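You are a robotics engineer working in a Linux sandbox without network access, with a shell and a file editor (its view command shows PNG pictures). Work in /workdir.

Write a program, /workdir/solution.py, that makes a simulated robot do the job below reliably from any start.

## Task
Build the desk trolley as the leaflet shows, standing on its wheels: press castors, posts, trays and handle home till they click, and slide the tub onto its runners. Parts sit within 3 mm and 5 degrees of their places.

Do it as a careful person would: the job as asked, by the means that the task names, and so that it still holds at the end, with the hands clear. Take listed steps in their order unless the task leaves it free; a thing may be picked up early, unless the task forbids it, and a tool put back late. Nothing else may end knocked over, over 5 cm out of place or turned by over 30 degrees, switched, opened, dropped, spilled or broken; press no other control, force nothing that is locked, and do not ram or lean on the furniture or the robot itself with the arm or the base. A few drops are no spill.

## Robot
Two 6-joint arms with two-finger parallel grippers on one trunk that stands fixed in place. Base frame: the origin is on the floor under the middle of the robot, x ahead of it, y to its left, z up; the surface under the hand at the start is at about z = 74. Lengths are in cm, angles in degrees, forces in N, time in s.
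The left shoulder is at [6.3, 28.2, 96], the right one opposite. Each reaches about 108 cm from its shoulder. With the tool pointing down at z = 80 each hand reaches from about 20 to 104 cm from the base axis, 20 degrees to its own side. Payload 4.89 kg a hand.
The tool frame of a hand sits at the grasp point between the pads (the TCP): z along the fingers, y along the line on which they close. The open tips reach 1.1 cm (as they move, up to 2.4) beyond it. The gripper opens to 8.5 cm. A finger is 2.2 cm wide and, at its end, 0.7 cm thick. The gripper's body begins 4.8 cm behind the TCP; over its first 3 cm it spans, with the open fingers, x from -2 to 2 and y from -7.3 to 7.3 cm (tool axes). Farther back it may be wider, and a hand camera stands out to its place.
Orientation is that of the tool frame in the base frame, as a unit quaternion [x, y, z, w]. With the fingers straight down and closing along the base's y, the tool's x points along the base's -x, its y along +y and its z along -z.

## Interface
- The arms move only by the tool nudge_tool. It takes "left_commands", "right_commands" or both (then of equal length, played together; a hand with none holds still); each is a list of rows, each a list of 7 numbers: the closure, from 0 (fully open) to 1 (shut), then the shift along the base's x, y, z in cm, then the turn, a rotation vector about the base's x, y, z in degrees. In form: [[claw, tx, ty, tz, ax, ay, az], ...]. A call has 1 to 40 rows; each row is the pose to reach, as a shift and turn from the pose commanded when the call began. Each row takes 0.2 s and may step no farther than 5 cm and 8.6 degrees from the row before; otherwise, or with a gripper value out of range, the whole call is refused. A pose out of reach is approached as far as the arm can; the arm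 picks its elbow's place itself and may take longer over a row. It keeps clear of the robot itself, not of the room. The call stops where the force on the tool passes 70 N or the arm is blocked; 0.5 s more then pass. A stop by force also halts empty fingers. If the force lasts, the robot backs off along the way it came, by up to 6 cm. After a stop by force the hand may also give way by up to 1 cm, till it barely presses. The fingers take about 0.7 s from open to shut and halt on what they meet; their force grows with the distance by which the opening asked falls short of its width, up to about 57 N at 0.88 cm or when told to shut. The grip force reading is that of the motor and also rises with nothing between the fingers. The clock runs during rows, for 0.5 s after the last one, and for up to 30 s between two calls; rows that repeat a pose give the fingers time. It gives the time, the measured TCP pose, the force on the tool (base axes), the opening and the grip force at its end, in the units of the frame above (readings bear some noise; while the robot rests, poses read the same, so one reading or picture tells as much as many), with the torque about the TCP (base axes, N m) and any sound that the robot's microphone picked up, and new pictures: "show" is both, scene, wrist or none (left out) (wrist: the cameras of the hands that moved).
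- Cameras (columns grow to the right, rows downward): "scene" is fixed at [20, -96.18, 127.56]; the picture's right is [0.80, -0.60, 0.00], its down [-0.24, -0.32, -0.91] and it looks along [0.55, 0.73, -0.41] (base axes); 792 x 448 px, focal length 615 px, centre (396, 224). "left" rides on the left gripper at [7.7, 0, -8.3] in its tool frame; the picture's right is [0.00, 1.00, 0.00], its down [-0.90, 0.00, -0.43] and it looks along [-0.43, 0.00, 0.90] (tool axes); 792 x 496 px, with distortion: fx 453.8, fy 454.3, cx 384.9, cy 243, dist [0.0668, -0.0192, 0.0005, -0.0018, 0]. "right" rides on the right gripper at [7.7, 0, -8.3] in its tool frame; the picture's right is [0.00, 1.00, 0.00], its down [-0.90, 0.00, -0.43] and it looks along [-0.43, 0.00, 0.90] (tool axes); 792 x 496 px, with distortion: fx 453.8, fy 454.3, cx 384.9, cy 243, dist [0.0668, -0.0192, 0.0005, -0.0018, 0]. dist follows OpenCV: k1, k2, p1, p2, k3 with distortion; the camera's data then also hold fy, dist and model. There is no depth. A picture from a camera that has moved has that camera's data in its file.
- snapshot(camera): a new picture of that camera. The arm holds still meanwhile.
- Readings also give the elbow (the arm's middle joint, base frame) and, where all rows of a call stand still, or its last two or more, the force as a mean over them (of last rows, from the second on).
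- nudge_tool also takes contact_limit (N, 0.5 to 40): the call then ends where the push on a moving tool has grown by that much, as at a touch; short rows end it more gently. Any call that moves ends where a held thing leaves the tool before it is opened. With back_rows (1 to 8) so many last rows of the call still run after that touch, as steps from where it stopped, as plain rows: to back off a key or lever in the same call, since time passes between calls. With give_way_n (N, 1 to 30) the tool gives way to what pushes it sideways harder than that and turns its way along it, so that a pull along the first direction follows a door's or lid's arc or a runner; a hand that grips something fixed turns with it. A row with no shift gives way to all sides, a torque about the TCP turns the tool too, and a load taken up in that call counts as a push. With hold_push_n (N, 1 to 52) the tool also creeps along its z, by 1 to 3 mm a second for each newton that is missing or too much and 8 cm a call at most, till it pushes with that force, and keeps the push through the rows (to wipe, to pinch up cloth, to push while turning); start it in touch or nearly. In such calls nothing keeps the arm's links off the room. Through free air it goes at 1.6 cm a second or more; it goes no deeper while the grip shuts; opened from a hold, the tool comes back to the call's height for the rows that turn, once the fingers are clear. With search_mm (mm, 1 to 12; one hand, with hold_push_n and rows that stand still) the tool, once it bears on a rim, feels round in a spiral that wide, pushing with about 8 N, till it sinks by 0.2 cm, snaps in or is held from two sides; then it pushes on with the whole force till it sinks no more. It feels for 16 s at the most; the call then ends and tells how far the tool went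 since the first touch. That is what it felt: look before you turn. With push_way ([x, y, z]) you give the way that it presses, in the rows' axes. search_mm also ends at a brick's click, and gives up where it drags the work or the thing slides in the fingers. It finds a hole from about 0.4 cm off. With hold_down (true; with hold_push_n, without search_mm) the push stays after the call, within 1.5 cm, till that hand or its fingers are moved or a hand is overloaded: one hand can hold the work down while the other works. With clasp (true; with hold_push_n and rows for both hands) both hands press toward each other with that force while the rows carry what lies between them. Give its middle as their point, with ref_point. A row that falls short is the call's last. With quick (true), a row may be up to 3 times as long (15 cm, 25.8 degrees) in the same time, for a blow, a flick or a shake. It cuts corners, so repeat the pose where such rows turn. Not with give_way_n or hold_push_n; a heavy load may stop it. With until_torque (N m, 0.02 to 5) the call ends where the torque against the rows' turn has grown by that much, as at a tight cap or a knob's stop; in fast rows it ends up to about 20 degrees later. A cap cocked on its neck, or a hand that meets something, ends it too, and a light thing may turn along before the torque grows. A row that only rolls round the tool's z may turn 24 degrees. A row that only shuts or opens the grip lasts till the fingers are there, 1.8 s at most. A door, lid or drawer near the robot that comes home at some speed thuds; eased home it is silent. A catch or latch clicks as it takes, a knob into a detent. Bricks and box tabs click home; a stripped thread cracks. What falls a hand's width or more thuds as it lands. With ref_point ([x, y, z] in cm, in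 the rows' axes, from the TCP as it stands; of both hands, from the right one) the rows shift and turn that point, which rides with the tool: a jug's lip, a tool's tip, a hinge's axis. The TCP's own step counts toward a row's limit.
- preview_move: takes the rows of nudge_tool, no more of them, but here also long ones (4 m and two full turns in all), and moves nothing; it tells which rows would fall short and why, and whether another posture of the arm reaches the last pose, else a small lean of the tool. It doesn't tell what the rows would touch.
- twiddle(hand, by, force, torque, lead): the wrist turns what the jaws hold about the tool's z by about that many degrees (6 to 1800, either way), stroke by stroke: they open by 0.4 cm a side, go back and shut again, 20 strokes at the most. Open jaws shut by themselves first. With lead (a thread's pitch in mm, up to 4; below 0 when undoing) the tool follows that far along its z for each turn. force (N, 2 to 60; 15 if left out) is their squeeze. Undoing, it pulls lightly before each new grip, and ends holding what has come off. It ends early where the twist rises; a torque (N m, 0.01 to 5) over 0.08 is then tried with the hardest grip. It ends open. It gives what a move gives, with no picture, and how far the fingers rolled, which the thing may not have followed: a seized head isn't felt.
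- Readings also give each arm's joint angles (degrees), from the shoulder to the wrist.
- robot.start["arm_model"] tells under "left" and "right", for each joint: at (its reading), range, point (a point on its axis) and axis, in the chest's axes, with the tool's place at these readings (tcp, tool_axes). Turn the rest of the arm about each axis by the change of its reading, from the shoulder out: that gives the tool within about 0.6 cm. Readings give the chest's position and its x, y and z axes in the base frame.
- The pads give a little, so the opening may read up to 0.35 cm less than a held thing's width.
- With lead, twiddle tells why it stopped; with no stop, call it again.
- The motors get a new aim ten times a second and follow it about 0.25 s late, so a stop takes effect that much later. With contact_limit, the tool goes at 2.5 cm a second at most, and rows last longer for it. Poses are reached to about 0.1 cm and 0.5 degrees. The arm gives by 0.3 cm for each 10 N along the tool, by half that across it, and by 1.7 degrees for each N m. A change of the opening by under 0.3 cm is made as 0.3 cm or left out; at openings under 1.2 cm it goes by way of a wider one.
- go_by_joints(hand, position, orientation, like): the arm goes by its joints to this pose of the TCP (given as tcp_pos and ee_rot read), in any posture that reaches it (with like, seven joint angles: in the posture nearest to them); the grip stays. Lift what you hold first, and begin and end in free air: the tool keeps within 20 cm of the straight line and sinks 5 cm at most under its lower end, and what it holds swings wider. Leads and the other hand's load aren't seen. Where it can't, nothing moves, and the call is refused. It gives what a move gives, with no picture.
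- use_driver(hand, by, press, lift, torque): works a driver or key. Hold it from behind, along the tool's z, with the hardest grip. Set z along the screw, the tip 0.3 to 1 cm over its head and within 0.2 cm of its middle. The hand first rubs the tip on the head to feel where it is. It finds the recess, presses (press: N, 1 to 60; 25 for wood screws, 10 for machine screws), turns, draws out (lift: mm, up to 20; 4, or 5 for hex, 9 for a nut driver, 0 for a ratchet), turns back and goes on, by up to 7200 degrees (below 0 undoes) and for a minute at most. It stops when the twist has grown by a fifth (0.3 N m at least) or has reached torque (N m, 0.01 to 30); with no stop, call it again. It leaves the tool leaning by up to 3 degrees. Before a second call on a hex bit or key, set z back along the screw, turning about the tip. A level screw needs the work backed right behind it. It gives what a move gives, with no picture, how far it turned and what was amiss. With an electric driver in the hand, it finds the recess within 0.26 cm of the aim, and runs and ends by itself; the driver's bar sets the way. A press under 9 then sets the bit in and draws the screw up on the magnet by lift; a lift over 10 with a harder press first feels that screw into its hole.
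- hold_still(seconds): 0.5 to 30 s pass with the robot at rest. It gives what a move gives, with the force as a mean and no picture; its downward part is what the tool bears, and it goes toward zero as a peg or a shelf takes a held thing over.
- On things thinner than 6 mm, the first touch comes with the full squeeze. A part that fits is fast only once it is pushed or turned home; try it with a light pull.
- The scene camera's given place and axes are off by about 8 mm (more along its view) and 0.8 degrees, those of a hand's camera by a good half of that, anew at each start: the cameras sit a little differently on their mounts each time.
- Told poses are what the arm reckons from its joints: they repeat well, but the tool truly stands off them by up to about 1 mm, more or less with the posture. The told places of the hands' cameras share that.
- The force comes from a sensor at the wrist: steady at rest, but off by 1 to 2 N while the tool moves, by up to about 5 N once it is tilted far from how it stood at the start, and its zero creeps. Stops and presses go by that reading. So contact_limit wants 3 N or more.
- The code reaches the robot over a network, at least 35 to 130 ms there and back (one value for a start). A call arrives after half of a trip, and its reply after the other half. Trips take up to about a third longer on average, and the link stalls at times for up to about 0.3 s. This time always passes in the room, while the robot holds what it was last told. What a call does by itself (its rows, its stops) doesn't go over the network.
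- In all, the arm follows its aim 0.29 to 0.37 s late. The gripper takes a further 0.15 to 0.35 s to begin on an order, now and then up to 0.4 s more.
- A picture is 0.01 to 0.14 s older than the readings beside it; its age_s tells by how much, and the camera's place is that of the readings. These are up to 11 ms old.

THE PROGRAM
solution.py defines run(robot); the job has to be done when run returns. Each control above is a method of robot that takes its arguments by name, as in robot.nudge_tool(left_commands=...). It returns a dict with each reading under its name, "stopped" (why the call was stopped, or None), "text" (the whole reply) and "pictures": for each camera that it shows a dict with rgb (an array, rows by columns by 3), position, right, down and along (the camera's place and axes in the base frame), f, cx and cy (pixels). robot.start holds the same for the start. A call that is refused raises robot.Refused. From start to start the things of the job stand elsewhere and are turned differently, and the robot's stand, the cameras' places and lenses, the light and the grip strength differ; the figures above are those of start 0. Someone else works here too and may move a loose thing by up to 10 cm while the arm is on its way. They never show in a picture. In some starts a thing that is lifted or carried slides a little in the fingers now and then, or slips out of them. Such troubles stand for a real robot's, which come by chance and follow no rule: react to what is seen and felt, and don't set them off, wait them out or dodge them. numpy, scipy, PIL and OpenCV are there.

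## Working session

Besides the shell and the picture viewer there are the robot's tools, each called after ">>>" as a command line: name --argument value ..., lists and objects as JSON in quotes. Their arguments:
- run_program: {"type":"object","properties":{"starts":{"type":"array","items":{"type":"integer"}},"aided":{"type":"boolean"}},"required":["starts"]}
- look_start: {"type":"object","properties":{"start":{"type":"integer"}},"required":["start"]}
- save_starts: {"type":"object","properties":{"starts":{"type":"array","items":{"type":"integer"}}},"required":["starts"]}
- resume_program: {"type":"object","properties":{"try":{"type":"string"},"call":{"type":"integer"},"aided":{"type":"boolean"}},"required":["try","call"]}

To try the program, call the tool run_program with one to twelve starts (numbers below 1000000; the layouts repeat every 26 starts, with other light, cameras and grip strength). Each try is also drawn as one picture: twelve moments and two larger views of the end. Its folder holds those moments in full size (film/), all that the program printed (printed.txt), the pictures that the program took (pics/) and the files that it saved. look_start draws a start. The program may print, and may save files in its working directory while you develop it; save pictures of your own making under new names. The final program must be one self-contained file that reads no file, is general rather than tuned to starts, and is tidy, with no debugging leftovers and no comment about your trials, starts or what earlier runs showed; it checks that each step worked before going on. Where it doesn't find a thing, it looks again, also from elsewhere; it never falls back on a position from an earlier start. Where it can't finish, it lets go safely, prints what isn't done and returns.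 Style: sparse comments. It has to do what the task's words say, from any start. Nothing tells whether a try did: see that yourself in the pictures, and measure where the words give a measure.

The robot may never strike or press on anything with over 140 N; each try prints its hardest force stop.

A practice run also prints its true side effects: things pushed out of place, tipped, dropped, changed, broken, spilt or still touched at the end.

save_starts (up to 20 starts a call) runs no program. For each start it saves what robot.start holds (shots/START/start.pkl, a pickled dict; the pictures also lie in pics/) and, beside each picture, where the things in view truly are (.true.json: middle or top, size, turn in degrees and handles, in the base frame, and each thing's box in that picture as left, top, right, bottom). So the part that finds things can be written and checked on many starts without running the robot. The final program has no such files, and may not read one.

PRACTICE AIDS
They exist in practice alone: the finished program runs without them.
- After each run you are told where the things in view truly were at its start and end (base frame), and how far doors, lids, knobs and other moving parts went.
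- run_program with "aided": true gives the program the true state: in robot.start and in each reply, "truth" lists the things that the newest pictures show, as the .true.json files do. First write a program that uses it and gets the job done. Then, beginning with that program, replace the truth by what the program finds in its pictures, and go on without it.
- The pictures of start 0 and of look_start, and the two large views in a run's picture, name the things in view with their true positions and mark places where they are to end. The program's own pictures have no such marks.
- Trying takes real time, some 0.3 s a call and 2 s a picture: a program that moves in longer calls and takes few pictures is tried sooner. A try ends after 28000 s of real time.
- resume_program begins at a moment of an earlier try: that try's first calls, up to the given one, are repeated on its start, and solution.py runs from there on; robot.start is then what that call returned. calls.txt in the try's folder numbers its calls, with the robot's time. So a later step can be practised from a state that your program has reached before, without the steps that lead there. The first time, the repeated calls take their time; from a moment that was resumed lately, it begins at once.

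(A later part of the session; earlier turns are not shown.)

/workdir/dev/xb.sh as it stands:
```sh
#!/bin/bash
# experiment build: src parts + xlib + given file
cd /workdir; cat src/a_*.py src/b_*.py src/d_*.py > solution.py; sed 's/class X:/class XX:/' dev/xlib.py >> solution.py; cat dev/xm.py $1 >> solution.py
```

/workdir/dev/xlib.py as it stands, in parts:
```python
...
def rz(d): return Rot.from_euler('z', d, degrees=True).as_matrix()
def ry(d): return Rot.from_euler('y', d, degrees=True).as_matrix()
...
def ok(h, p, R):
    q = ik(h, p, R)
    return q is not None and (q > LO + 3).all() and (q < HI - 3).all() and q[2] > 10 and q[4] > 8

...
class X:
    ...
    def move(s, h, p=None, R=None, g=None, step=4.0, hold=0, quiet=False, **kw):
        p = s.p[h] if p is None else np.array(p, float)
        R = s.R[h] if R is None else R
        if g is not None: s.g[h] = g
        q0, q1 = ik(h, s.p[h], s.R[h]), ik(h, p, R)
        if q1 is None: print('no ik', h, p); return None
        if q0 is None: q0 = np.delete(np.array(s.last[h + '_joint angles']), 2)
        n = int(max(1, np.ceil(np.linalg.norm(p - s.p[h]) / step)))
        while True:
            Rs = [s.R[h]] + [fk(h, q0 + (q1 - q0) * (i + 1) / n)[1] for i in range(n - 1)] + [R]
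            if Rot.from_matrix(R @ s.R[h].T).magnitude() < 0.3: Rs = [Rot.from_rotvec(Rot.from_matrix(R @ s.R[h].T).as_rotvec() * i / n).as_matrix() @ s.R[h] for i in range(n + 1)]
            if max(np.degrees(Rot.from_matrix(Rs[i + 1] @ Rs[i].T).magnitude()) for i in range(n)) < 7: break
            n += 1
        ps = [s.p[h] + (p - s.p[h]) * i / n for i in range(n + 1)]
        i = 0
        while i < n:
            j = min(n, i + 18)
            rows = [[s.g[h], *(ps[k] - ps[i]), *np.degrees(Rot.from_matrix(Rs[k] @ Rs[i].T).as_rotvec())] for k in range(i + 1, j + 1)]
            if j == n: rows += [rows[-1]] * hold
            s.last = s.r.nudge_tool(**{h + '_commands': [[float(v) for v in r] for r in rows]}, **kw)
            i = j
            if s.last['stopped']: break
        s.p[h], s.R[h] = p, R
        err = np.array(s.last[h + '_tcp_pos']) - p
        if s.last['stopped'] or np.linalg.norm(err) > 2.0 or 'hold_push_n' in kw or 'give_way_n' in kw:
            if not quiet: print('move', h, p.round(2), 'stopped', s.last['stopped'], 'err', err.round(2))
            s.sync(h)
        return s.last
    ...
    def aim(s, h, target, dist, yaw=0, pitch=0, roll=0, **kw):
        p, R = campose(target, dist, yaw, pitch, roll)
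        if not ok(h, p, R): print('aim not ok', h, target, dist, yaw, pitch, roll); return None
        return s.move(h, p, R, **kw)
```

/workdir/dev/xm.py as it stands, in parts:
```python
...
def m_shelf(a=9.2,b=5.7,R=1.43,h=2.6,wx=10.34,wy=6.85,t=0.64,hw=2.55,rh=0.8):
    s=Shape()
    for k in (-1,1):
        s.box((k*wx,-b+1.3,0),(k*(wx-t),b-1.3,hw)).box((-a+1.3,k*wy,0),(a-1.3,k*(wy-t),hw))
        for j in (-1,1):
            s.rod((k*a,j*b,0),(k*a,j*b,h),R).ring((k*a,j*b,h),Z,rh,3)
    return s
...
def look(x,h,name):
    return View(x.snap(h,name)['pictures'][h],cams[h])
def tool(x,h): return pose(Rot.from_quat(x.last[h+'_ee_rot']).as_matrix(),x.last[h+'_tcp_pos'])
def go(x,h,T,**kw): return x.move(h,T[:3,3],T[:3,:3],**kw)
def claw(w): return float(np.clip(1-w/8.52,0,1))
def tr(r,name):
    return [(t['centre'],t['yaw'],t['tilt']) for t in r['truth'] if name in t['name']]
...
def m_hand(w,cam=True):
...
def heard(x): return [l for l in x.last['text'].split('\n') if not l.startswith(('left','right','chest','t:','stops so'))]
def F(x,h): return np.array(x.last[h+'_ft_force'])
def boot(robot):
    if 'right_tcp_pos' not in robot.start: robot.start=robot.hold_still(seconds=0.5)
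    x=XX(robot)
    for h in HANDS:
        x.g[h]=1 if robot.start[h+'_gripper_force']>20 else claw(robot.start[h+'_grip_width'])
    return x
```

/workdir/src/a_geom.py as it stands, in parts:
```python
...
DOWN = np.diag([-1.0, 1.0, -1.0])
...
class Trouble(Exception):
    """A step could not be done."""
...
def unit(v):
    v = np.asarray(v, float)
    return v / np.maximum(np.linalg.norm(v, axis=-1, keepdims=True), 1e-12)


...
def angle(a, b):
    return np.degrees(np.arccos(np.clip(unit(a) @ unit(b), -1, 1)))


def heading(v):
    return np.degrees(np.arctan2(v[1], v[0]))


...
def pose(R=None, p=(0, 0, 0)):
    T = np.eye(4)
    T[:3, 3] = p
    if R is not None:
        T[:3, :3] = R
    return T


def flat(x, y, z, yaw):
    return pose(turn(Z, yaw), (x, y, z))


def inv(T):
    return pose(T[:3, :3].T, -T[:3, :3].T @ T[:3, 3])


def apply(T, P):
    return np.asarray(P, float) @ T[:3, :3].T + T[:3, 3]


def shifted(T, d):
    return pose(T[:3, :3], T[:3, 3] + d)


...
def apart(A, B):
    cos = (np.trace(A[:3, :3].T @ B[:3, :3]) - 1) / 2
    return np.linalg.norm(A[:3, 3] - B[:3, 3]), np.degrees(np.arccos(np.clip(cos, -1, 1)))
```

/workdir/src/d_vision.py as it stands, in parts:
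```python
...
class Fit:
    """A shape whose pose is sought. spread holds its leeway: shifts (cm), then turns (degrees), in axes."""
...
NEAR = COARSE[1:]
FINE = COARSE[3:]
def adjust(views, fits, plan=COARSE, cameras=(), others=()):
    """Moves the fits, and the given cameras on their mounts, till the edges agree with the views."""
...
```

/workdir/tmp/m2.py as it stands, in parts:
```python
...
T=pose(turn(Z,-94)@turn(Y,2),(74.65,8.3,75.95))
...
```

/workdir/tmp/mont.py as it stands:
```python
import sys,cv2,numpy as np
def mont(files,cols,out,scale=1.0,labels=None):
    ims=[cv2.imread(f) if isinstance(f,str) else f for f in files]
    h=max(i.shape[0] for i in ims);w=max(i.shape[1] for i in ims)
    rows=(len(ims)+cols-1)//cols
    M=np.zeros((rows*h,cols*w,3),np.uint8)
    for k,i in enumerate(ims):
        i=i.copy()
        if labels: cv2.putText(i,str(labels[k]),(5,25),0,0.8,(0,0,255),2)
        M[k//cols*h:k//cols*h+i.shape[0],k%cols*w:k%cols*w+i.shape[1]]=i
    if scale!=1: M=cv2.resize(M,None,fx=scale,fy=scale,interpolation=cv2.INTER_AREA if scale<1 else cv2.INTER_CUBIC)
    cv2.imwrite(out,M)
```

>>> resume_program --try "016_start0" --call 98 --aided true

```text
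start 0: the program ran to its end; ended at 195 s after 38 calls; force stops 0; side effects: none; picture: runs/018_start0/film.png
truly, at the start (base frame, cm): desk trolley base middle [81.5, -11.5, 75.3], turned -90.0 degrees; small hanging tub middle [68.2, -46.8, 75.8], turned -91.0 degrees; small castor middle [65.5, -22.8, 74.7], turned -5.0 degrees; small castor middle [68.9, -17.8, 74.7], turned -5.0 degrees; small castor middle [84.4, -33.4, 74.7], turned 143.0 degrees; small castor middle [63.6, -16.3, 74.7], turned -46.0 degrees; short post middle [64.3, 33.3, 79.5], turned -92.0 degrees; short post middle [64.1, 28.3, 79.5], turned -92.0 degrees; short post middle [63.9, 23.3, 79.5], turned -92.0 degrees; short post middle [63.7, 18.3, 79.5], turned -92.0 degrees; desk trolley shelf middle [92.6, 27.0, 75.3], turned -26.0 degrees; desk trolley top middle [93.9, -50.8, 75.8], turned 162.0 degrees; small push handle middle [74.6, 7.1, 78.3], turned -94.0 degrees; short post middle [69.7, 33.1, 79.5], turned -92.0 degrees; short post middle [69.5, 28.1, 79.5], turned -92.0 degrees; short post middle [69.3, 23.1, 79.5], turned -92.0 degrees
truly, at the end (base frame, cm): desk trolley base middle [71.5, -11.2, 80.4], turned 91.0 degrees; small hanging tub middle [68.2, -46.8, 75.8], turned -91.0 degrees; small castor middle [65.9, -20.5, 78.2], turned -130.0 degrees; small castor middle [77.3, -20.4, 78.2], turned -29.0 degrees; short post middle [64.3, 33.3, 79.5], turned -92.0 degrees; short post middle [64.1, 28.3, 79.5], turned -92.0 degrees; short post middle [63.9, 23.3, 79.5], turned -92.0 degrees; short post middle [63.7, 18.3, 79.5], turned -92.0 degrees; desk trolley shelf middle [92.6, 27.0, 75.3], turned -26.0 degrees; desk trolley top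 middle [93.9, -50.8, 75.8], turned 162.0 degrees; small push handle middle [74.6, 7.1, 78.3], turned -94.0 degrees; short post middle [69.7, 33.1, 79.5], turned -92.0 degrees; short post middle [69.5, 28.1, 79.5], turned -92.0 degrees; short post middle [69.3, 23.1, 79.5], turned -92.0 degrees; short post middle [69.1, 18.1, 79.5], turned -92.0 degrees; castor block middle [69.5, -32.0, 74.8], turned -90.0 degrees
truly, parts that move: small castor hood turns from 0 (shut) to 360 (open) degrees: 5.5 at the start, 5.5 to 5.5 on the way, 5.5 at the end; small castor hood turns from 0 (shut) to 360 (open) degrees: 4.5 at the start, 4.5 to 4.5 on the way, 4.5 at the end; small castor wheel turns from 0 (shut) to 360 (open) degrees: 51.1 at the start, 46.6 to 51.2 on the way, 46.6 at the end; small castor hood turns from 0 (shut) to 360 (open) degrees: 5.4 at the start, 5.4 to 5.4 on the way, 5.4 at the end; small castor hood turns from 0 (shut) to 360 (open) degrees: 4.6 at the start, 4.6 to 4.6 on the way, 4.6 at the end; small castor wheel turns from 0 (shut) to 360 (open) degrees: 51.1 at the start, 51.1 to 51.1 on the way, 51.1 at the end; small castor wheel turns from 0 (shut) to 360 (open) degrees: 50.8 at the start, 50.8 to 50.8 on the way, 50.8 at the end; small castor wheel turns from 0 (shut) to 360 (open) degrees: 50.6 at the start, 50.6 to 50.6 on the way, 50.6 at the end
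dragged [([62.5, -11.4, 75.3], -90.0, 180)] [] []
[ 51.43  82.8   73.98 246.79 141.43 -90.  ] [ 51.43  82.8   73.98 246.79 141.43  90.  ]
clamp 2.52 [0.2 0.  0.4]
clamped [([62.5, -11.4, 75.3], -90.0, 180)] [] []
lift [ 0.2  0.1 -2.4]
lifted [([60.5, -11.5, 93.2], -90.0, 179)] [] []
half [([60.5, -11.5, 93.5], 81.0, 90)] [] []
rolled [([60.5, -11.3, 93.5], 90.0, 1)] [] []
over [([71.6, -11.2, 84.1], 90.0, 1)] [] []
81.2 [ 0.2 -0.5  0.6] [ 65.08 -11.38  81.23] [0.01, 0.69, -0.34]
80.9 [0.1 0.  0.4] [ 65.09 -11.4   80.92] [0.0, 0.67, -0.41]
80.6 [-0.2 -0.1  0.5] [ 65.03 -11.33  80.62] [-0.02, 0.68, -0.4]
80.4 [-0.1 -0.2  0.6] [ 65.05 -11.33  80.45] [-0.01, 0.71, -0.39]
80.2 [-0.2 -0.3  5.3] [ 65.04 -11.34  80.36] [-0.03, 0.66, -0.36]
down [([71.5, -11.2, 80.6], 90.0, 1)] [] []
free [([71.5, -11.2, 80.4], 91.0, 0)] [] []
away [([71.5, -11.2, 80.4], 91.0, 0)] [] []
later [([71.5, -11.2, 80.4], 91.0, 0)] [] []
```

```bash
cd /workdir
cat >> dev/xm.py <<'EOF'
def show(robot,tag):
    r=robot.snapshot(camera='scene'); print(tag,tr(r,'base'),[t for t in tr(r,'post') if t[0][2]>81],[t for t in tr(r,'shelf') if t[0][2]>77],[t for t in tr(r,'top')+tr(r,'tub')+tr(r,'handle') if t[0][2]>85])
    cv2.imwrite(tag+'.png',r['pictures']['scene']['rgb'][...,::-1]); return r
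def P4(T): return '%.2f %.2f %.2f yaw %.2f tilt %.2f'%(*T[:3,3],heading(T[:3,0]),angle(T[:3,2],Z))
def hand_screen(x,h): return [(m_hand(x.last[h+'_grip_width'],False),tool(x,h))]
def see_tray(x,h,T,tag,others=(),spread=(.5,.5,.05,.1,.1,3),plan=None):
    v=look(x,h,tag); v.screens=hand_screen(x,h)
    f=adjust([v],[Fit(m_shelf(),T,list(spread))],plan or NEAR,others=others); print(tag,P4(f.T),'score %.2f n %d'%(f.score,f.count)); return f.T
CORN=[(9.2,5.7),(9.2,-5.7),(-9.2,-5.7),(-9.2,5.7)]
def press(x,h,T,depths,f0,d=(0,0,-1),limit=45):
    for dz in depths:
        go(x,h,shifted(T,np.array(d)*dz),hold=1); f=F(x,h)-f0
        print('  ',dz,tool(x,h)[:3,3]-T[:3,3],f,heard(x))
        if heard(x) or np.linalg.norm(f)>limit: break
def put_post(x,h,P,S,c,tag,lean=25,pick_yaw=-47):
    R=rz(pick_yaw)@ry(-lean)@DOWN
    x.move(h,[P[0],P[1],max(x.p[h][2],97)],R,g=claw(3.6)); x.move(h,P+[0,0,3],R); x.move(h,P+[0,0,-1.2],R,step=2,hold=1)
    x.move(h,g=1,hold=5); w=x.last[h+'_grip_width']
    if abs(w-2)>0.1: raise Trouble(w)
    hole=apply(S,(c[0],c[1],2.6)); zc=hole[2]+8.5+10
    x.move(h,[P[0],P[1],zc]); R=rz(heading(hole-[6,42 if h=='left' else -42,0]))@ry(-lean)@DOWN
    x.move(h,hole+[0,0,8.5+(2 if hole[2]>85 else 2)+8],R) if ok(h,hole+[0,0,18.5],R) else x.move(h,hole+[0,0,8.5+10]-unit(hole-[6,42,hole[2]])*4,R)
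    x.move(h,hole+[0,0,8.5+1.5],R,hold=1)
    return R
EOF
cat > dev/e9.py <<'EOF'
def run(robot):
    x=boot(robot); h='left'
    S=flat(71.5,-11.2,79.1,91)
    x.aim(h,[71.5,-11.2,80],30,-35,25); S=see_tray(x,h,S,'b0')
    posts=[(63.65,18.3),(69.05,18.1),(63.85,23.3),(69.25,23.1)]
    for n,(p,c) in enumerate(zip(posts,[(-9.2,-5.7),(-9.2,5.7),(9.2,-5.7),(9.2,5.7)])):
        R=put_post(x,h,np.array([*p,84.3]),S,c,'q%d'%n)
        S2=see_tray(x,h,S,'q%d'%n)
        hole=apply(S,(c[0],c[1],2.6)); f0=F(x,h)
        press(x,h,pose(R,hole+[0,0,8.5]),(0.3,0.9,1.3,1.8,2.2,2.6,3.0,3.4),f0)
        x.move(h,tool(x,h)[:3,3]); x.move(h,g=claw(4),hold=4); x.move(h,x.p[h]+[0,0,5]); x.aim(h,[71.5,-11.2,80],34,-35,25)
        S=see_tray(x,h,S,'b%d'%(n+1)); show(robot,'s%d'%n)
EOF
dev/xb.sh dev/e9.py; tail -1 runs/018_start0/calls.txt
```

```text
136 195.4 s nudge_tool
```

>>> resume_program --try "018_start0" --call 136 --aided true

```text
start 0: the program ran to its end; ended at 297 s after 77 calls; force stops 0; side effects: none; picture: runs/019_start0/film.png
truly, at the start (base frame, cm): desk trolley base middle [81.5, -11.5, 75.3], turned -90.0 degrees; small hanging tub middle [68.2, -46.8, 75.8], turned -91.0 degrees; small castor middle [65.5, -22.8, 74.7], turned -5.0 degrees; small castor middle [68.9, -17.8, 74.7], turned -5.0 degrees; small castor middle [84.4, -33.4, 74.7], turned 143.0 degrees; small castor middle [63.6, -16.3, 74.7], turned -46.0 degrees; short post middle [64.3, 33.3, 79.5], turned -92.0 degrees; short post middle [64.1, 28.3, 79.5], turned -92.0 degrees; short post middle [63.9, 23.3, 79.5], turned -92.0 degrees; short post middle [63.7, 18.3, 79.5], turned -92.0 degrees; desk trolley shelf middle [92.6, 27.0, 75.3], turned -26.0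 degrees; desk trolley top middle [93.9, -50.8, 75.8], turned 162.0 degrees; small push handle middle [74.6, 7.1, 78.3], turned -94.0 degrees; short post middle [69.7, 33.1, 79.5], turned -92.0 degrees; short post middle [69.5, 28.1, 79.5], turned -92.0 degrees; short post middle [69.3, 23.1, 79.5], turned -92.0 degrees
truly, at the end (base frame, cm): desk trolley base middle [71.6, -11.6, 80.4], turned 91.0 degrees; small hanging tub middle [68.2, -46.8, 75.8], turned -91.0 degrees; small castor middle [66.0, -20.9, 78.2], turned -130.0 degrees; small castor middle [77.4, -20.8, 78.2], turned -29.0 degrees; short post middle [64.3, 33.3, 79.5], turned -92.0 degrees; short post middle [64.1, 28.3, 79.5], turned -92.0 degrees; short post middle [77.2, -2.4, 85.4], turned -77.0 degrees; short post middle [77.4, -20.8, 85.4], turned -87.0 degrees; desk trolley shelf middle [92.6, 27.0, 75.3], turned -26.0 degrees; desk trolley top middle [93.9, -50.8, 75.8], turned 162.0 degrees; small push handle middle [74.6, 7.1, 78.3], turned -94.0 degrees; short post middle [69.7, 33.1, 79.5], turned -92.0 degrees; short post middle [69.5, 28.1, 79.5], turned -92.0 degrees; short post middle [65.8, -2.6, 85.4], turned -82.0 degrees; short post middle [66.0, -20.9, 85.4], turned -92.0 degrees; small castor hood middle [65.4, -3.1, 76.2], turned to -92.5 degrees (shut 0.0, open 360.0)
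truly, parts that move: small castor hood turns from 0 (shut) to 360 (open) degrees: 5.5 at the start, 5.5 to 5.5 on the way, 5.5 at the end; small castor hood turns from 0 (shut) to 360 (open) degrees: 4.5 at the start, 4.5 to 4.5 on the way, 4.5 at the end; small castor wheel turns from 0 (shut) to 360 (open) degrees: 51.1 at the start, 44 to 51.2 on the way, 44.9 at the end; small castor hood turns from 0 (shut) to 360 (open) degrees: 5.4 at the start, 5.4 to 5.4 on the way, 5.4 at the end; small castor hood turns from 0 (shut) to 360 (open) degrees: 4.6 at the start, 4.6 to 4.6 on the way, 4.6 at the end; small castor wheel turns from 0 (shut) to 360 (open) degrees: 51.1 at the start, 51.1 to 51.1 on the way, 51.1 at the end; small castor wheel turns from 0 (shut) to 360 (open) degrees: 50.8 at the start, 50.8 to 50.8 on the way, 50.8 at the end; small castor wheel turns from 0 (shut) to 360 (open) degrees: 50.6 at the start, 50.6 to 50.6 on the way, 50.6 at the end
b0 71.49 -11.35 78.87 yaw 90.76 tilt 0.11 score 0.86 n 664
q0 71.42 -11.36 78.88 yaw 90.82 tilt 0.11 score 0.71 n 194
   0.3 [ 0.03  0.   -0.3 ] [ 0.6 -0.4  0.2] []
   0.9 [ 0.02 -0.01 -0.83] [ 0.4 -0.3  2.9] []
   1.3 [ 0.02 -0.01 -0.86] [0.2 0.1 8.3] []
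   1.8 [ 0.03 -0.03 -0.88] [ 0.2 -0.2 14. ] []
   2.2 [ 0.05 -0.09 -0.91] [ 0.   0.1 19.7] []
   2.6 [ 0.02 -0.04 -0.97] [ 0.2  0.2 25.4] ['heard: snap']
b1 71.51 -11.47 78.89 yaw 91.23 tilt 0.18 score 0.82 n 574
s0 [([71.6, -11.5, 80.4], 91.0, 0)] [([77.5, -20.6, 85.4], -86.0, 0)] [] []
q1 71.49 -11.54 78.87 yaw 91.18 tilt 0.20 score 0.63 n 349
   0.3 [ 0.04 -0.02 -0.15] [0.5 0.3 2.5] []
   0.9 [ 0.03 -0.   -0.51] [0.4 0.5 7. ] []
   1.3 [ 0.01 -0.   -0.61] [-0.4  0.5 12.7] []
   1.8 [ 0.03 -0.02 -1.07] [ 0.4  0.3 12.3] ['heard: snap']
b2 71.55 -11.53 78.88 yaw 91.69 tilt 0.20 score 0.76 n 536
s1 [([71.6, -11.5, 80.4], 91.0, 0)] [([77.5, -20.5, 85.4], -86.0, 0), ([66.1, -20.8, 85.4], -92.0, 0)] [] []
q2 71.57 -11.58 78.94 yaw 91.61 tilt 0.20 score 0.65 n 335
   0.3 [ 0.02 -0.   -0.34] [ 0.3 -0.1 -0.2] []
   0.9 [ 0.03 -0.01 -0.81] [ 0.  -0.5  3.2] []
   1.3 [ 0.05 -0.02 -0.84] [ 0.2 -0.4  8.7] []
   1.8 [ 0.07 -0.03 -0.87] [ 0.2 -0.1 16.8] []
   2.2 [ 0.08 -0.02 -0.95] [ 0.4 -0.1 21.1] ['heard: snap']
b3 71.53 -11.64 78.92 yaw 91.29 tilt 0.22 score 0.71 n 493
s2 [([71.7, -11.5, 80.4], 91.0, 0)] [([77.2, -2.2, 85.4], -77.0, 0), ([77.5, -20.6, 85.4], -86.0, 0), ([66.1, -20.8, 85.4], -92.0, 0)] [] []
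q3 71.63 -11.58 78.91 yaw 91.25 tilt 0.23 score 0.57 n 482
   0.3 [ 0.02  0.01 -0.19] [ 0.2 -0.2  3.2] []
   0.9 [ 0.07  0.   -0.55] [ 0.5 -0.4  7.6] []
   1.3 [ 0.08  0.   -0.66] [ 0.3 -0.6 11.7] []
   1.8 [ 0.06  0.01 -1.05] [ 0.6  0.  13.7] ['heard: snap']
b4 71.52 -11.74 78.86 yaw 90.85 tilt 0.24 score 0.62 n 436
s3 [([71.6, -11.6, 80.4], 91.0, 0)] [([77.2, -2.4, 85.4], -77.0, 0), ([77.4, -20.8, 85.4], -87.0, 0), ([65.8, -2.6, 85.4], -82.0, 0), ([66.0, -20.9, 85.4], -92.0, 0)] [] []
```

```bash
cd /workdir
cat > dev/e10.py <<'EOF'
def run(robot):
    x=boot(robot); h='left'
    S=flat(71.58,-11.66,79.1,90.9)
    H=flat(92.59,26.9,74,-25.82)
    x.move(h,[70,10,108],DOWN,g=claw(3))
    G=pose(H[:3,:3]@DOWN,apply(H,(0,-6.53,3.1)))
    go(x,h,shifted(G,[0,0,10])); H=see_tray(x,h,H,'h0',spread=(.5,.5,.001,.01,.01,3)); G=pose(H[:3,:3]@DOWN,apply(H,(0,-6.53,3.1)))
    go(x,h,G,step=2,hold=1); x.move(h,g=1,hold=5); print(x.last[h+'_grip_width']); held=inv(tool(x,h))@H
    go(x,h,shifted(G,[0,0,24]))
    H2=see_tray(x,h,tool(x,h)@held,'h1',spread=(.2,.2,.2,1,1,1),plan=FINE); print(inv(held)@inv(tool(x,h))@H2)
    goal=S@flat(0,0,11.1,180)
    x.move(h,[70,10,104]); go(x,h,shifted(goal,[0,0,4])@inv(held)); go(x,h,shifted(goal,[0,0,1])@inv(held),hold=1); f0=F(x,h); look(x,h,'h2'); show(robot,'sh0')
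    for dz in (0,0.3,0.6,0.9,1.2,1.5,1.8,2.1,2.5,2.9,3.3):
        T=shifted(goal,[0,0,-dz])@inv(held); go(x,h,T,hold=1); f=F(x,h)-f0
        print(dz,tool(x,h)[:3,3]-(goal@inv(held))[:3,3],f,x.last[h+'_torque'],heard(x),apart(tool(x,h),T)[1].round(1))
        if f[2]>40: break
    show(robot,'sh1')
    x.move(h,tool(x,h)[:3,3]); x.move(h,g=claw(3),hold=4); x.move(h,x.p[h]+[0,0,8]); r=show(robot,'sh2')
    x.aim('right',[71,-11,90],28,10,75); look(x,'right','sh_side'); x.move('right',[55,-40,100],DOWN)
EOF
dev/xb.sh dev/e10.py; tail -1 runs/019_start0/calls.txt
```

```text
213 296.9 s snapshot
```

>>> resume_program --try "019_start0" --call 213 --aided true

```text
start 0: the program ran to its end; ended at 336 s after 31 calls; force stops 0; side effects: none; picture: runs/020_start0/film.png
truly, at the start (base frame, cm): desk trolley base middle [81.5, -11.5, 75.3], turned -90.0 degrees; small hanging tub middle [68.2, -46.8, 75.8], turned -91.0 degrees; small castor middle [65.5, -22.8, 74.7], turned -5.0 degrees; small castor middle [68.9, -17.8, 74.7], turned -5.0 degrees; small castor middle [84.4, -33.4, 74.7], turned 143.0 degrees; small castor middle [63.6, -16.3, 74.7], turned -46.0 degrees; short post middle [64.3, 33.3, 79.5], turned -92.0 degrees; short post middle [64.1, 28.3, 79.5], turned -92.0 degrees; short post middle [63.9, 23.3, 79.5], turned -92.0 degrees; short post middle [63.7, 18.3, 79.5], turned -92.0 degrees; desk trolley shelf middle [92.6, 27.0, 75.3], turned -26.0 degrees; desk trolley top middle [93.9, -50.8, 75.8], turned 162.0 degrees; small push handle middle [74.6, 7.1, 78.3], turned -94.0 degrees; short post middle [69.7, 33.1, 79.5], turned -92.0 degrees; short post middle [69.5, 28.1, 79.5], turned -92.0 degrees; short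 post middle [69.3, 23.1, 79.5], turned -92.0 degrees
truly, at the end (base frame, cm): desk trolley base middle [71.9, -11.8, 80.4], turned 91.0 degrees; small hanging tub middle [68.2, -46.8, 75.8], turned -91.0 degrees; small castor middle [66.4, -21.1, 78.2], turned -129.0 degrees; small castor middle [77.8, -20.9, 78.2], turned -29.0 degrees; short post middle [64.3, 33.3, 79.5], turned -92.0 degrees; short post middle [64.1, 28.3, 79.5], turned -92.0 degrees; short post middle [77.8, -20.9, 85.4], turned -86.0 degrees; desk trolley shelf middle [71.9, -11.8, 90.6], turned -89.0 degrees; desk trolley top middle [93.9, -50.8, 75.8], turned 162.0 degrees; small push handle middle [74.6, 7.1, 78.3], turned -94.0 degrees; short post middle [69.7, 33.1, 79.5], turned -92.0 degrees; short post middle [69.5, 28.1, 79.5], turned -92.0 degrees; short post middle [66.0, -2.8, 85.4], turned -82.0 degrees; short post middle [66.4, -21.1, 85.4], turned -92.0 degrees; small castor hood middle [65.4, -3.2, 76.2], turned to -72.9 degrees (shut 0.0, open 360.0); small castor hood middle [65.8, -21.4, 76.2], turned to 28.4 degrees (shut 0.0, open 360.0)
truly, parts that move: small castor hood turns from 0 (shut) to 360 (open) degrees: -92.5 at the start, -92.5 to -90.8 on the way, -90.8 at the end; small castor hood turns from 0 (shut) to 360 (open) degrees: -92.5 at the start, -92.5 to -92.5 on the way, -92.5 at the end; small castor hood turns from 0 (shut) to 360 (open) degrees: 3.8 at the start, 3.8 to 3.8 on the way, 3.8 at the end; small castor wheel turns from 0 (shut) to 360 (open) degrees: 41.2 at the start, 40.8 to 41.8 on the way, 41.8 at the end; small castor hood turns from 0 (shut) to 360 (open) degrees: -90.1 at the start, -90.1 to -86.3 on the way, -86.3 at the end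; small castor hood turns from 0 (shut) to 360 (open) degrees: 12.7 at the start, 12.7 to 16.2 on the way, 16.2 at the end; small castor hood turns from 0 (shut) to 360 (open) degrees: -82.1 at the start, -82.1 to -80.3 on the way, -80.3 at the end; small castor hood turns from 0 (shut) to 360 (open) degrees: 19.8 at the start, 19.8 to 21.2 on the way, 21.2 at the end
h0 92.48 27.00 74.00 yaw -26.02 tilt 0.00 score 0.61 n 371
0.65
h1 92.43 27.05 97.93 yaw -25.78 tilt 0.80 score 0.70 n 172
[[ 1.   -0.    0.01  0.05]
 [ 0.    1.   -0.    0.02]
 [-0.01  0.    1.   -0.  ]
 [ 0.    0.    0.    1.  ]]
sh0 [([71.6, -11.6, 80.4], 91.0, 0)] [([77.4, -20.8, 85.4], -87.0, 0), ([65.8, -2.6, 85.4], -82.0, 0), ([66.0, -20.9, 85.4], -92.0, 0)] [([71.7, -11.7, 92.4], -89.0, 0)] []
0 [ 0.03  0.04 -0.02] [0.2 0.3 0. ] [-0.04, 0.04, 0.0] [] 0.2
0.3 [ 0.04  0.05 -0.27] [ 0.2 -0.2  0.4] [-0.01, 0.05, -0.01] [] 0.3
0.6 [ 0.03  0.04 -0.62] [0.  0.2 0.2] [-0.05, 0.01, 0.02] [] 0.2
0.9 [ 0.03  0.03 -0.87] [0.2 0.  2. ] [0.09, -0.03, 0.0] [] 0.2
1.2 [ 0.04  0.03 -0.89] [-0.1  0.5  6.5] [0.11, 0.02, -0.01] [] 0.2
1.5 [ 0.11 -0.   -0.91] [-0.3  0.2 11.3] [0.17, -0.12, -0.01] [] 0.5
1.8 [ 0.14 -0.01 -1.02] [-0.6  0.6 15. ] [0.15, -0.25, 0.0] [] 0.8
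2.1 [ 0.14 -0.01 -1.03] [-0.6  0.3 20.7] [0.2, -0.19, 0.01] [] 0.8
2.5 [ 0.16 -0.01 -1.03] [-1.2  0.9 27.7] [0.27, -0.15, 0.02] [] 0.8
2.9 [ 0.19 -0.03 -1.01] [-1.4  1.3 33.3] [0.31, -0.1, 0.03] [] 1.0
move left [ 65.07 -11.81  89.96] stopped None err [ 0.21 -0.01  2.27]
3.3 [ 0.21 -0.01 -1.03] [-1.1  1.3 40.2] [0.36, -0.06, 0.03] [] 1.1
sh1 [([71.9, -11.7, 80.4], 91.0, 0)] [([77.8, -20.8, 85.4], -86.0, 0), ([66.0, -2.7, 85.3], -82.0, 1), ([66.4, -21.1, 85.3], -92.0, 1)] [([71.9, -11.8, 90.6], -89.0, 1)] []
move left [ 65.28 -11.82 100.23] stopped None err [-0.17  0.12 -2.25]
sh2 [([71.9, -11.8, 80.4], 91.0, 0)] [([77.8, -20.9, 85.4], -86.0, 0), ([66.0, -2.8, 85.4], -82.0, 0), ([66.4, -21.1, 85.4], -92.0, 0)] [([71.9, -11.8, 90.6], -89.0, 0)] []
```

```bash
cd /workdir; python -c "
import sys,glob,cv2; sys.path.insert(0,'tmp')
from mont import mont
d='runs/020_start0/'
mont([cv2.imread(d+'sh_side.png')[::-1,::-1],cv2.imread(d+'h2.png')[::-1,::-1]],2,'tmp/a.png',1.1)
"; tail -1 runs/020_start0/calls.txt
```

```text
244 335.9 s nudge_tool
```

View /workdir/tmp/a.png

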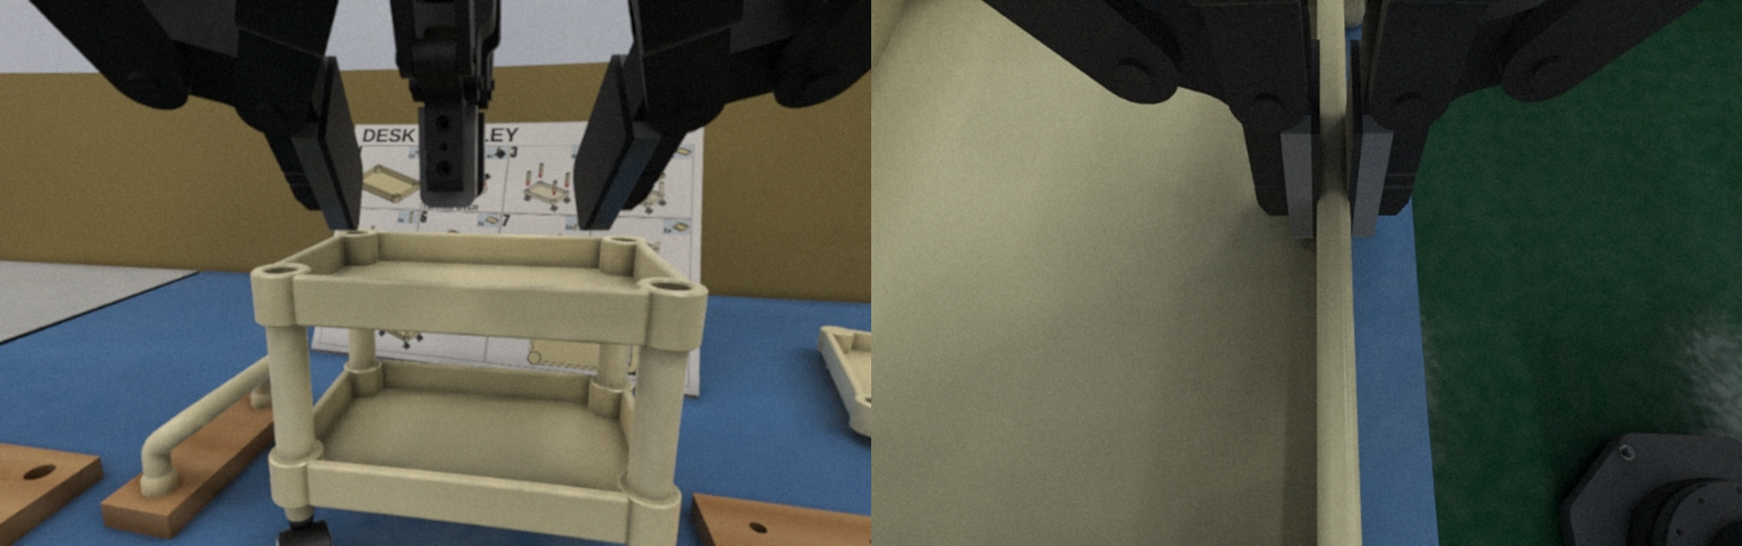

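```bash
cd /workdir; sed -i "s/np.linalg.norm(err) > 2.0/np.linalg.norm(err) > 5.0/" dev/xlib.py; cat > dev/e11.py <<'EOF'
def run(robot):
    x=boot(robot); h='left'
    S=flat(71.9,-11.8,89.3,91)
    x.move(h,g=1,hold=4)
    for c in ((6.9,3.5),(-6.9,-3.5),(-6.9,3.5),(6.9,-3.5)):
        p=apply(S,(*c,0.3)); R=rz(-40)@ry(-10)@DOWN; T=pose(R,p-R[:,2]*2.35)
        go(x,h,shifted(T,[0,0,5])); go(x,h,shifted(T,[0,0,1]),hold=1); f0=F(x,h); print(c)
        press(x,h,T,(0,0.6,1.2,1.8,2.2,2.6,3.0,3.4,3.8),f0,limit=50)
        go(x,h,shifted(T,[0,0,5])); r=robot.snapshot(camera='scene'); print(tr(r,'base'),tr(r,'shelf'))
EOF
dev/xb.sh dev/e11.py
```

```text
(no output)
```

>>> resume_program --try "020_start0" --call 244 --aided true

```text
start 0: the program ran to its end; ended at 383 s after 43 calls; force stops 0; side effects: none; picture: runs/021_start0/film.png
truly, at the start (base frame, cm): desk trolley base middle [81.5, -11.5, 75.3], turned -90.0 degrees; small hanging tub middle [68.2, -46.8, 75.8], turned -91.0 degrees; small castor middle [65.5, -22.8, 74.7], turned -5.0 degrees; small castor middle [68.9, -17.8, 74.7], turned -5.0 degrees; small castor middle [84.4, -33.4, 74.7], turned 143.0 degrees; small castor middle [63.6, -16.3, 74.7], turned -46.0 degrees; short post middle [64.3, 33.3, 79.5], turned -92.0 degrees; short post middle [64.1, 28.3, 79.5], turned -92.0 degrees; short post middle [63.9, 23.3, 79.5], turned -92.0 degrees; short post middle [63.7, 18.3, 79.5], turned -92.0 degrees; desk trolley shelf middle [92.6, 27.0, 75.3], turned -26.0 degrees; desk trolley top middle [93.9, -50.8, 75.8], turned 162.0 degrees; small push handle middle [74.6, 7.1, 78.3], turned -94.0 degrees; short post middle [69.7, 33.1, 79.5], turned -92.0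 degrees; short post middle [69.5, 28.1, 79.5], turned -92.0 degrees; short post middle [69.3, 23.1, 79.5], turned -92.0 degrees
truly, at the end (base frame, cm): desk trolley base middle [72.0, -11.8, 80.4], turned 92.0 degrees; small hanging tub middle [68.2, -46.8, 75.8], turned -91.0 degrees; small castor middle [66.5, -21.1, 78.2], turned -129.0 degrees; small castor middle [77.9, -20.8, 78.2], turned -28.0 degrees; short post middle [64.3, 33.3, 79.5], turned -92.0 degrees; short post middle [64.1, 28.3, 79.5], turned -92.0 degrees; short post middle [77.4, -2.4, 85.4], turned -76.0 degrees; short post middle [77.9, -20.8, 85.4], turned -86.0 degrees; desk trolley shelf middle [72.0, -11.8, 90.5], turned -88.0 degrees; desk trolley top middle [93.9, -50.8, 75.8], turned 162.0 degrees; small push handle middle [74.6, 7.1, 78.3], turned -94.0 degrees; short post middle [69.7, 33.1, 79.5], turned -92.0 degrees; short post middle [69.5, 28.1, 79.5], turned -92.0 degrees; short post middle [66.0, -2.7, 85.4], turned -81.0 degrees; short post middle [66.5, -21.1, 85.4], turned -91.0 degrees; small castor hood middle [65.4, -3.2, 76.2], turned to -73.7 degrees (shut 0.0, open 360.0)
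truly, parts that move: small castor hood turns from 0 (shut) to 360 (open) degrees: -92.5 at the start, -92.5 to 52.8 on the way, -73.7 at the end
(6.9, 3.5)
   0 [ 0.03 -0.04  0.27] [0.1 0.2 4.7] []
   0.6 [ 0.08 -0.06  0.2 ] [ 0.4  0.2 15. ] []
   1.2 [ 0.09 -0.05  0.17] [-0.2  0.7 26. ] []
   1.8 [ 0.15 -0.11  0.16] [-0.2  1.  36.3] []
   2.2 [ 0.18 -0.11  0.14] [-0.3  0.8 41.6] []
   2.6 [ 0.27 -0.1   0.14] [-0.2  0.9 48.6] []
   3.0 [ 0.28 -0.14  0.13] [ 0.5  1.5 55.9] []
[([71.9, -11.9, 80.4], 91.0, 0)] [([71.9, -11.9, 90.6], -89.0, 0)]
(-6.9, -3.5)
   0 [ 0.08 -0.01  0.34] [-0.1  0.3  4.6] []
   0.6 [ 0.11 -0.03  0.23] [ 0.1  0.1 11.7] []
   1.2 [ 0.08 -0.    0.21] [ 0.9  0.  21. ] []
   1.8 [ 0.09 -0.03  0.19] [ 0.3  0.2 30.6] []
   2.2 [ 0.08 -0.02  0.18] [ 0.2  0.7 35.9] ['heard: snap']
[([71.9, -11.8, 80.4], 91.0, 0)] [([71.9, -11.8, 90.5], -89.0, 0)]
(-6.9, 3.5)
   0 [ 0.04 -0.07  0.23] [0. 0. 5.] []
   0.6 [ 0.04 -0.08  0.21] [-0.4  0.3 13.7] []
   1.2 [ 0.09 -0.15  0.18] [-0.5  0.4 23.5] []
   1.8 [ 0.09 -0.16  0.17] [-0.8  0.6 33. ] []
   2.2 [ 0.2  -0.13  0.16] [-1.1  0.2 39.1] []
   2.6 [ 0.2  -0.14  0.16] [-0.5  0.6 45.7] []
   3.0 [ 0.2  -0.15  0.15] [-1.   1.1 52.1] []
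[([71.9, -11.8, 80.4], 91.0, 0)] [([71.9, -11.8, 90.5], -89.0, 0)]
(6.9, -3.5)
   0 [ 0.09 -0.07  0.21] [0.6 0.  4.5] []
   0.6 [ 0.11 -0.08  0.19] [ 0.6 -0.3 14.1] []
   1.2 [ 0.12 -0.07  0.17] [-0.1 -0.1 24.4] []
   1.8 [ 0.15 -0.1   0.16] [-0.4 -0.2 34.6] []
   2.2 [ 0.19 -0.14  0.15] [-0.9 -0.1 41.4] []
   2.6 [ 0.19 -0.14  0.14] [-0.8 -0.1 48.2] []
   3.0 [ 0.23 -0.14  0.15] [-0.8  0.3 54.7] []
[([72.0, -11.8, 80.4], 92.0, 0)] [([72.0, -11.8, 90.5], -88.0, 0)]
```

```bash
cd /workdir; cat > dev/e11b.py <<'EOF'
def run(robot):
    x=boot(robot); h='left'
    S=flat(71.9,-11.8,89.3,91)
    x.move(h,g=1,hold=4)
    for c in ((0,0),(-6.9,-3.5),(6.9,3.5)):
        p=apply(S,(*c,0.5)); R=rz(-40)@ry(-10)@DOWN; T=pose(R,p-R[:,2]*2.35)
        go(x,h,shifted(T,[0,0,5])); go(x,h,shifted(T,[0,0,1]),hold=1); f0=F(x,h); print(c)
        press(x,h,T,(0,0.6,1.2,1.6,2.0,2.4,2.8,3.2,3.5,3.8),f0,limit=57)
        go(x,h,shifted(T,[0,0,5])); r=robot.snapshot(camera='scene'); print(tr(r,'base'),tr(r,'shelf'))
EOF
dev/xb.sh dev/e11b.py
```

```text
(no output)
```

>>> resume_program --try "020_start0" --call 244 --aided true

```text
start 0: the program ran to its end; ended at 375 s after 36 calls; force stops 0; side effects: none; picture: runs/022_start0/film.png
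truly, at the start (base frame, cm): desk trolley base middle [81.5, -11.5, 75.3], turned -90.0 degrees; small hanging tub middle [68.2, -46.8, 75.8], turned -91.0 degrees; small castor middle [65.5, -22.8, 74.7], turned -5.0 degrees; small castor middle [68.9, -17.8, 74.7], turned -5.0 degrees; small castor middle [84.4, -33.4, 74.7], turned 143.0 degrees; small castor middle [63.6, -16.3, 74.7], turned -46.0 degrees; short post middle [64.3, 33.3, 79.5], turned -92.0 degrees; short post middle [64.1, 28.3, 79.5], turned -92.0 degrees; short post middle [63.9, 23.3, 79.5], turned -92.0 degrees; short post middle [63.7, 18.3, 79.5], turned -92.0 degrees; desk trolley shelf middle [92.6, 27.0, 75.3], turned -26.0 degrees; desk trolley top middle [93.9, -50.8, 75.8], turned 162.0 degrees; small push handle middle [74.6, 7.1, 78.3], turned -94.0 degrees; short post middle [69.7, 33.1, 79.5], turned -92.0 degrees; short post middle [69.5, 28.1, 79.5], turned -92.0 degrees; short post middle [69.3, 23.1, 79.5], turned -92.0 degrees
truly, at the end (base frame, cm): desk trolley base middle [71.9, -11.8, 80.4], turned 91.0 degrees; small hanging tub middle [68.2, -46.8, 75.8], turned -91.0 degrees; small castor middle [66.5, -21.2, 78.2], turned -129.0 degrees; small castor middle [77.9, -20.9, 78.2], turned -29.0 degrees; short post middle [64.3, 33.3, 79.5], turned -92.0 degrees; short post middle [64.1, 28.3, 79.5], turned -92.0 degrees; short post middle [77.9, -20.9, 85.4], turned -86.0 degrees; desk trolley shelf middle [71.9, -11.8, 90.5], turned -89.0 degrees; desk trolley top middle [93.9, -50.8, 75.8], turned 162.0 degrees; small push handle middle [74.6, 7.1, 78.3], turned -94.0 degrees; short post middle [69.7, 33.1, 79.5], turned -92.0 degrees; short post middle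 [69.5, 28.1, 79.5], turned -92.0 degrees; short post middle [66.0, -2.8, 85.4], turned -81.0 degrees; short post middle [66.4, -21.2, 85.4], turned -92.0 degrees; small castor hood middle [65.4, -3.2, 76.2], turned to -71.0 degrees (shut 0.0, open 360.0); small castor wheel middle [65.3, -3.3, 75.5], turned to 43.9 degrees (shut 0.0, open 360.0)
truly, parts that move: small castor hood turns from 0 (shut) to 360 (open) degrees: -72.9 at the start, -73.7 to -72.9 on the way, -73.7 at the end; small castor hood turns from 0 (shut) to 360 (open) degrees: 28.4 at the start, 28.4 to 28.4 on the way, 28.4 at the end; small castor hood turns from 0 (shut) to 360 (open) degrees: -70.9 at the start, -71.4 to -67.8 on the way, -68.3 at the end; small castor hood turns from 0 (shut) to 360 (open) degrees: 30.2 at the start, 30 to 32.5 on the way, 32.4 at the end; small castor hood turns from 0 (shut) to 360 (open) degrees: 48.6 at the start, -73.3 to 54.8 on the way, -71 at the end; small castor wheel turns from 0 (shut) to 360 (open) degrees: 5.7 at the start, -1.8 to 52.7 on the way, 43.9 at the end
(0, 0)
   0 [ 0.05 -0.08  0.14] [ 0.1 -0.1  3.4] []
   0.6 [ 0.03 -0.06  0.12] [ 0.4  0.  11.7] []
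   1.2 [ 0.07 -0.1   0.09] [ 0.3  0.  22.2] []
   1.6 [ 0.11 -0.1  -0.02] [ 0.   0.2 27.8] ['heard: snap']
[([71.9, -11.8, 80.4], 91.0, 0)] [([71.9, -11.8, 90.5], -89.0, 0)]
(-6.9, -3.5)
   0 [ 0.01 -0.02  0.03] [-0.2  0.3  0.1] []
   0.6 [ 0.01 -0.03  0.01] [-0.3  0.2  9.6] []
   1.2 [ 0.02 -0.04 -0.01] [-0.5  0.3 19.4] []
   1.6 [ 0.04 -0.07 -0.02] [-0.9  0.2 25.9] []
   2.0 [ 0.05 -0.1  -0.02] [-0.9  0.4 30.7] []
   2.4 [ 0.04 -0.09 -0.03] [-0.3  0.2 36.5] []
   2.8 [ 0.04 -0.1  -0.03] [-0.9  0.5 42.6] []
   3.2 [ 0.06 -0.13 -0.04] [-1.2  0.5 48.5] []
   3.5 [ 0.09 -0.17 -0.03] [-1.2  0.6 53.1] []
   3.8 [ 0.13 -0.17 -0.04] [-2.6  0.2 57.8] []
[([71.9, -11.8, 80.4], 91.0, 0)] [([71.9, -11.8, 90.5], -89.0, 0)]
(6.9, 3.5)
   0 [ 0.02 -0.    0.03] [ 0.2 -0.3 -0.5] []
   0.6 [ 0.05 -0.01 -0.01] [-0.6  0.3 10.1] []
   1.2 [ 0.12 -0.05 -0.02] [-0.4  0.1 20.9] []
   1.6 [ 0.13 -0.07 -0.03] [-1.   0.  28.2] []
   2.0 [ 0.2  -0.13 -0.06] [-0.4 -0.8 35.6] []
   2.4 [ 0.22 -0.13 -0.06] [-0.8  0.1 40.5] []
   2.8 [ 0.28 -0.12 -0.07] [-0.7  0.5 47.7] []
   3.2 [ 0.26 -0.13 -0.07] [ 0.1  0.8 54.8] []
   3.5 [ 0.26 -0.14 -0.08] [-0.1  1.2 60.1] []
[([71.9, -11.8, 80.4], 91.0, 0)] [([71.9, -11.8, 90.5], -89.0, 0)]
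```

```bash
cd /workdir
cat > dev/e12.py <<'EOF'
def run(robot):
    x=boot(robot); h='left'
    S=flat(71.9,-11.8,89.2,91)
    x.move(h,x.p[h]+[0,0,8],g=0)
    x.aim(h,[71.5,-11.2,90],28,-35,35); S=see_tray(x,h,S,'b0',spread=(.5,.5,.001,.01,.01,3))
    posts=[(64.1,28.3),(69.5,28.1),(64.3,33.3),(69.7,33.1)]
    for n,(p,c) in enumerate(zip(posts,[(-9.2,-5.7),(-9.2,5.7),(9.2,-5.7),(9.2,5.7)])):
        x.move(h,[62,10,108])
        R=put_post(x,h,np.array([*p,84.3]),S,c,'q%d'%n,lean=35)
        S2=see_tray(x,h,S,'q%d'%n,spread=(.5,.5,.001,.01,.01,3))
        hole=apply(S,(c[0],c[1],2.6)); f0=F(x,h)
        press(x,h,pose(R,hole+[0,0,8.5]),(0.3,0.9,1.3,1.8,2.2,2.6,3.0,3.4),f0)
        x.move(h,tool(x,h)[:3,3]); x.move(h,g=claw(4),hold=4); x.move(h,x.p[h]+[0,0,5]); x.aim(h,[71.5,-11.2,90],32,-35,35)
        S=see_tray(x,h,S,'b%d'%(n+1),spread=(.5,.5,.001,.01,.01,3))
    show(robot,'s')
    x.move(h,[55,30,108],DOWN)
    h='right'
    H=flat(93.85,-50.8,75.1,162)
    G=pose(rz(-18)@DOWN,apply(H,(3,6.53,3.1)))
    go(x,h,shifted(G,[0,0,10]),g=claw(3)); H=see_tray(x,h,H,'t0',spread=(.5,.5,.001,.01,.01,3))
    G=pose(H[:3,:3]@rz(180)@DOWN,apply(H,(3,6.53,3.1)))
    go(x,h,G,step=2,hold=1); x.move(h,g=1,hold=5); print(x.last[h+'_grip_width']); held=inv(tool(x,h))@H
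    go(x,h,shifted(G,[-15,5,32]))
    H2=see_tray(x,h,tool(x,h)@held,'t1',spread=(.2,.2,.2,1,1,1),plan=FINE); print((inv(held)@inv(tool(x,h))@H2)[:3])
    goal=S@flat(0,0,11.1,180); print(P4(goal),ok(h,(goal@inv(held))[:3,3]+[0,0,4],(goal@inv(held))[:3,:3]))
    go(x,h,shifted(goal,[0,0,4])@inv(held)); go(x,h,shifted(goal,[0,0,1])@inv(held),hold=1); f0=F(x,h); look(x,h,'t2'); show(robot,'tp0')
    for dz in (0,0.3,0.6,0.9,1.2,1.5):
        T=shifted(goal,[0,0,-dz])@inv(held); go(x,h,T,hold=1); f=F(x,h)-f0
        print(dz,tool(x,h)[:3,3]-(goal@inv(held))[:3,3],f,heard(x))
        if f[2]>8: break
    x.move(h,tool(x,h)[:3,3]); x.move(h,g=claw(3),hold=4); x.move(h,x.p[h]+[0,0,5]); x.move(h,g=1,hold=4)
    R=rz(25)@ry(-10)@DOWN; T=pose(R,apply(goal,(0,0,-0.9+0.55))-R[:,2]*2.35)
    go(x,h,shifted(T,[0,0,5])); go(x,h,shifted(T,[0,0,1]),hold=1); f0=F(x,h)
    press(x,h,T,(0,0.6,1.2,1.6,2.0,2.4,2.8,3.2,3.5,3.8),f0,limit=57)
    go(x,h,shifted(T,[-3,-3,6])); show(robot,'tp1')
EOF
dev/xb.sh dev/e12.py; tail -1 runs/022_start0/calls.txt
```

```text
280 375.3 s snapshot
```

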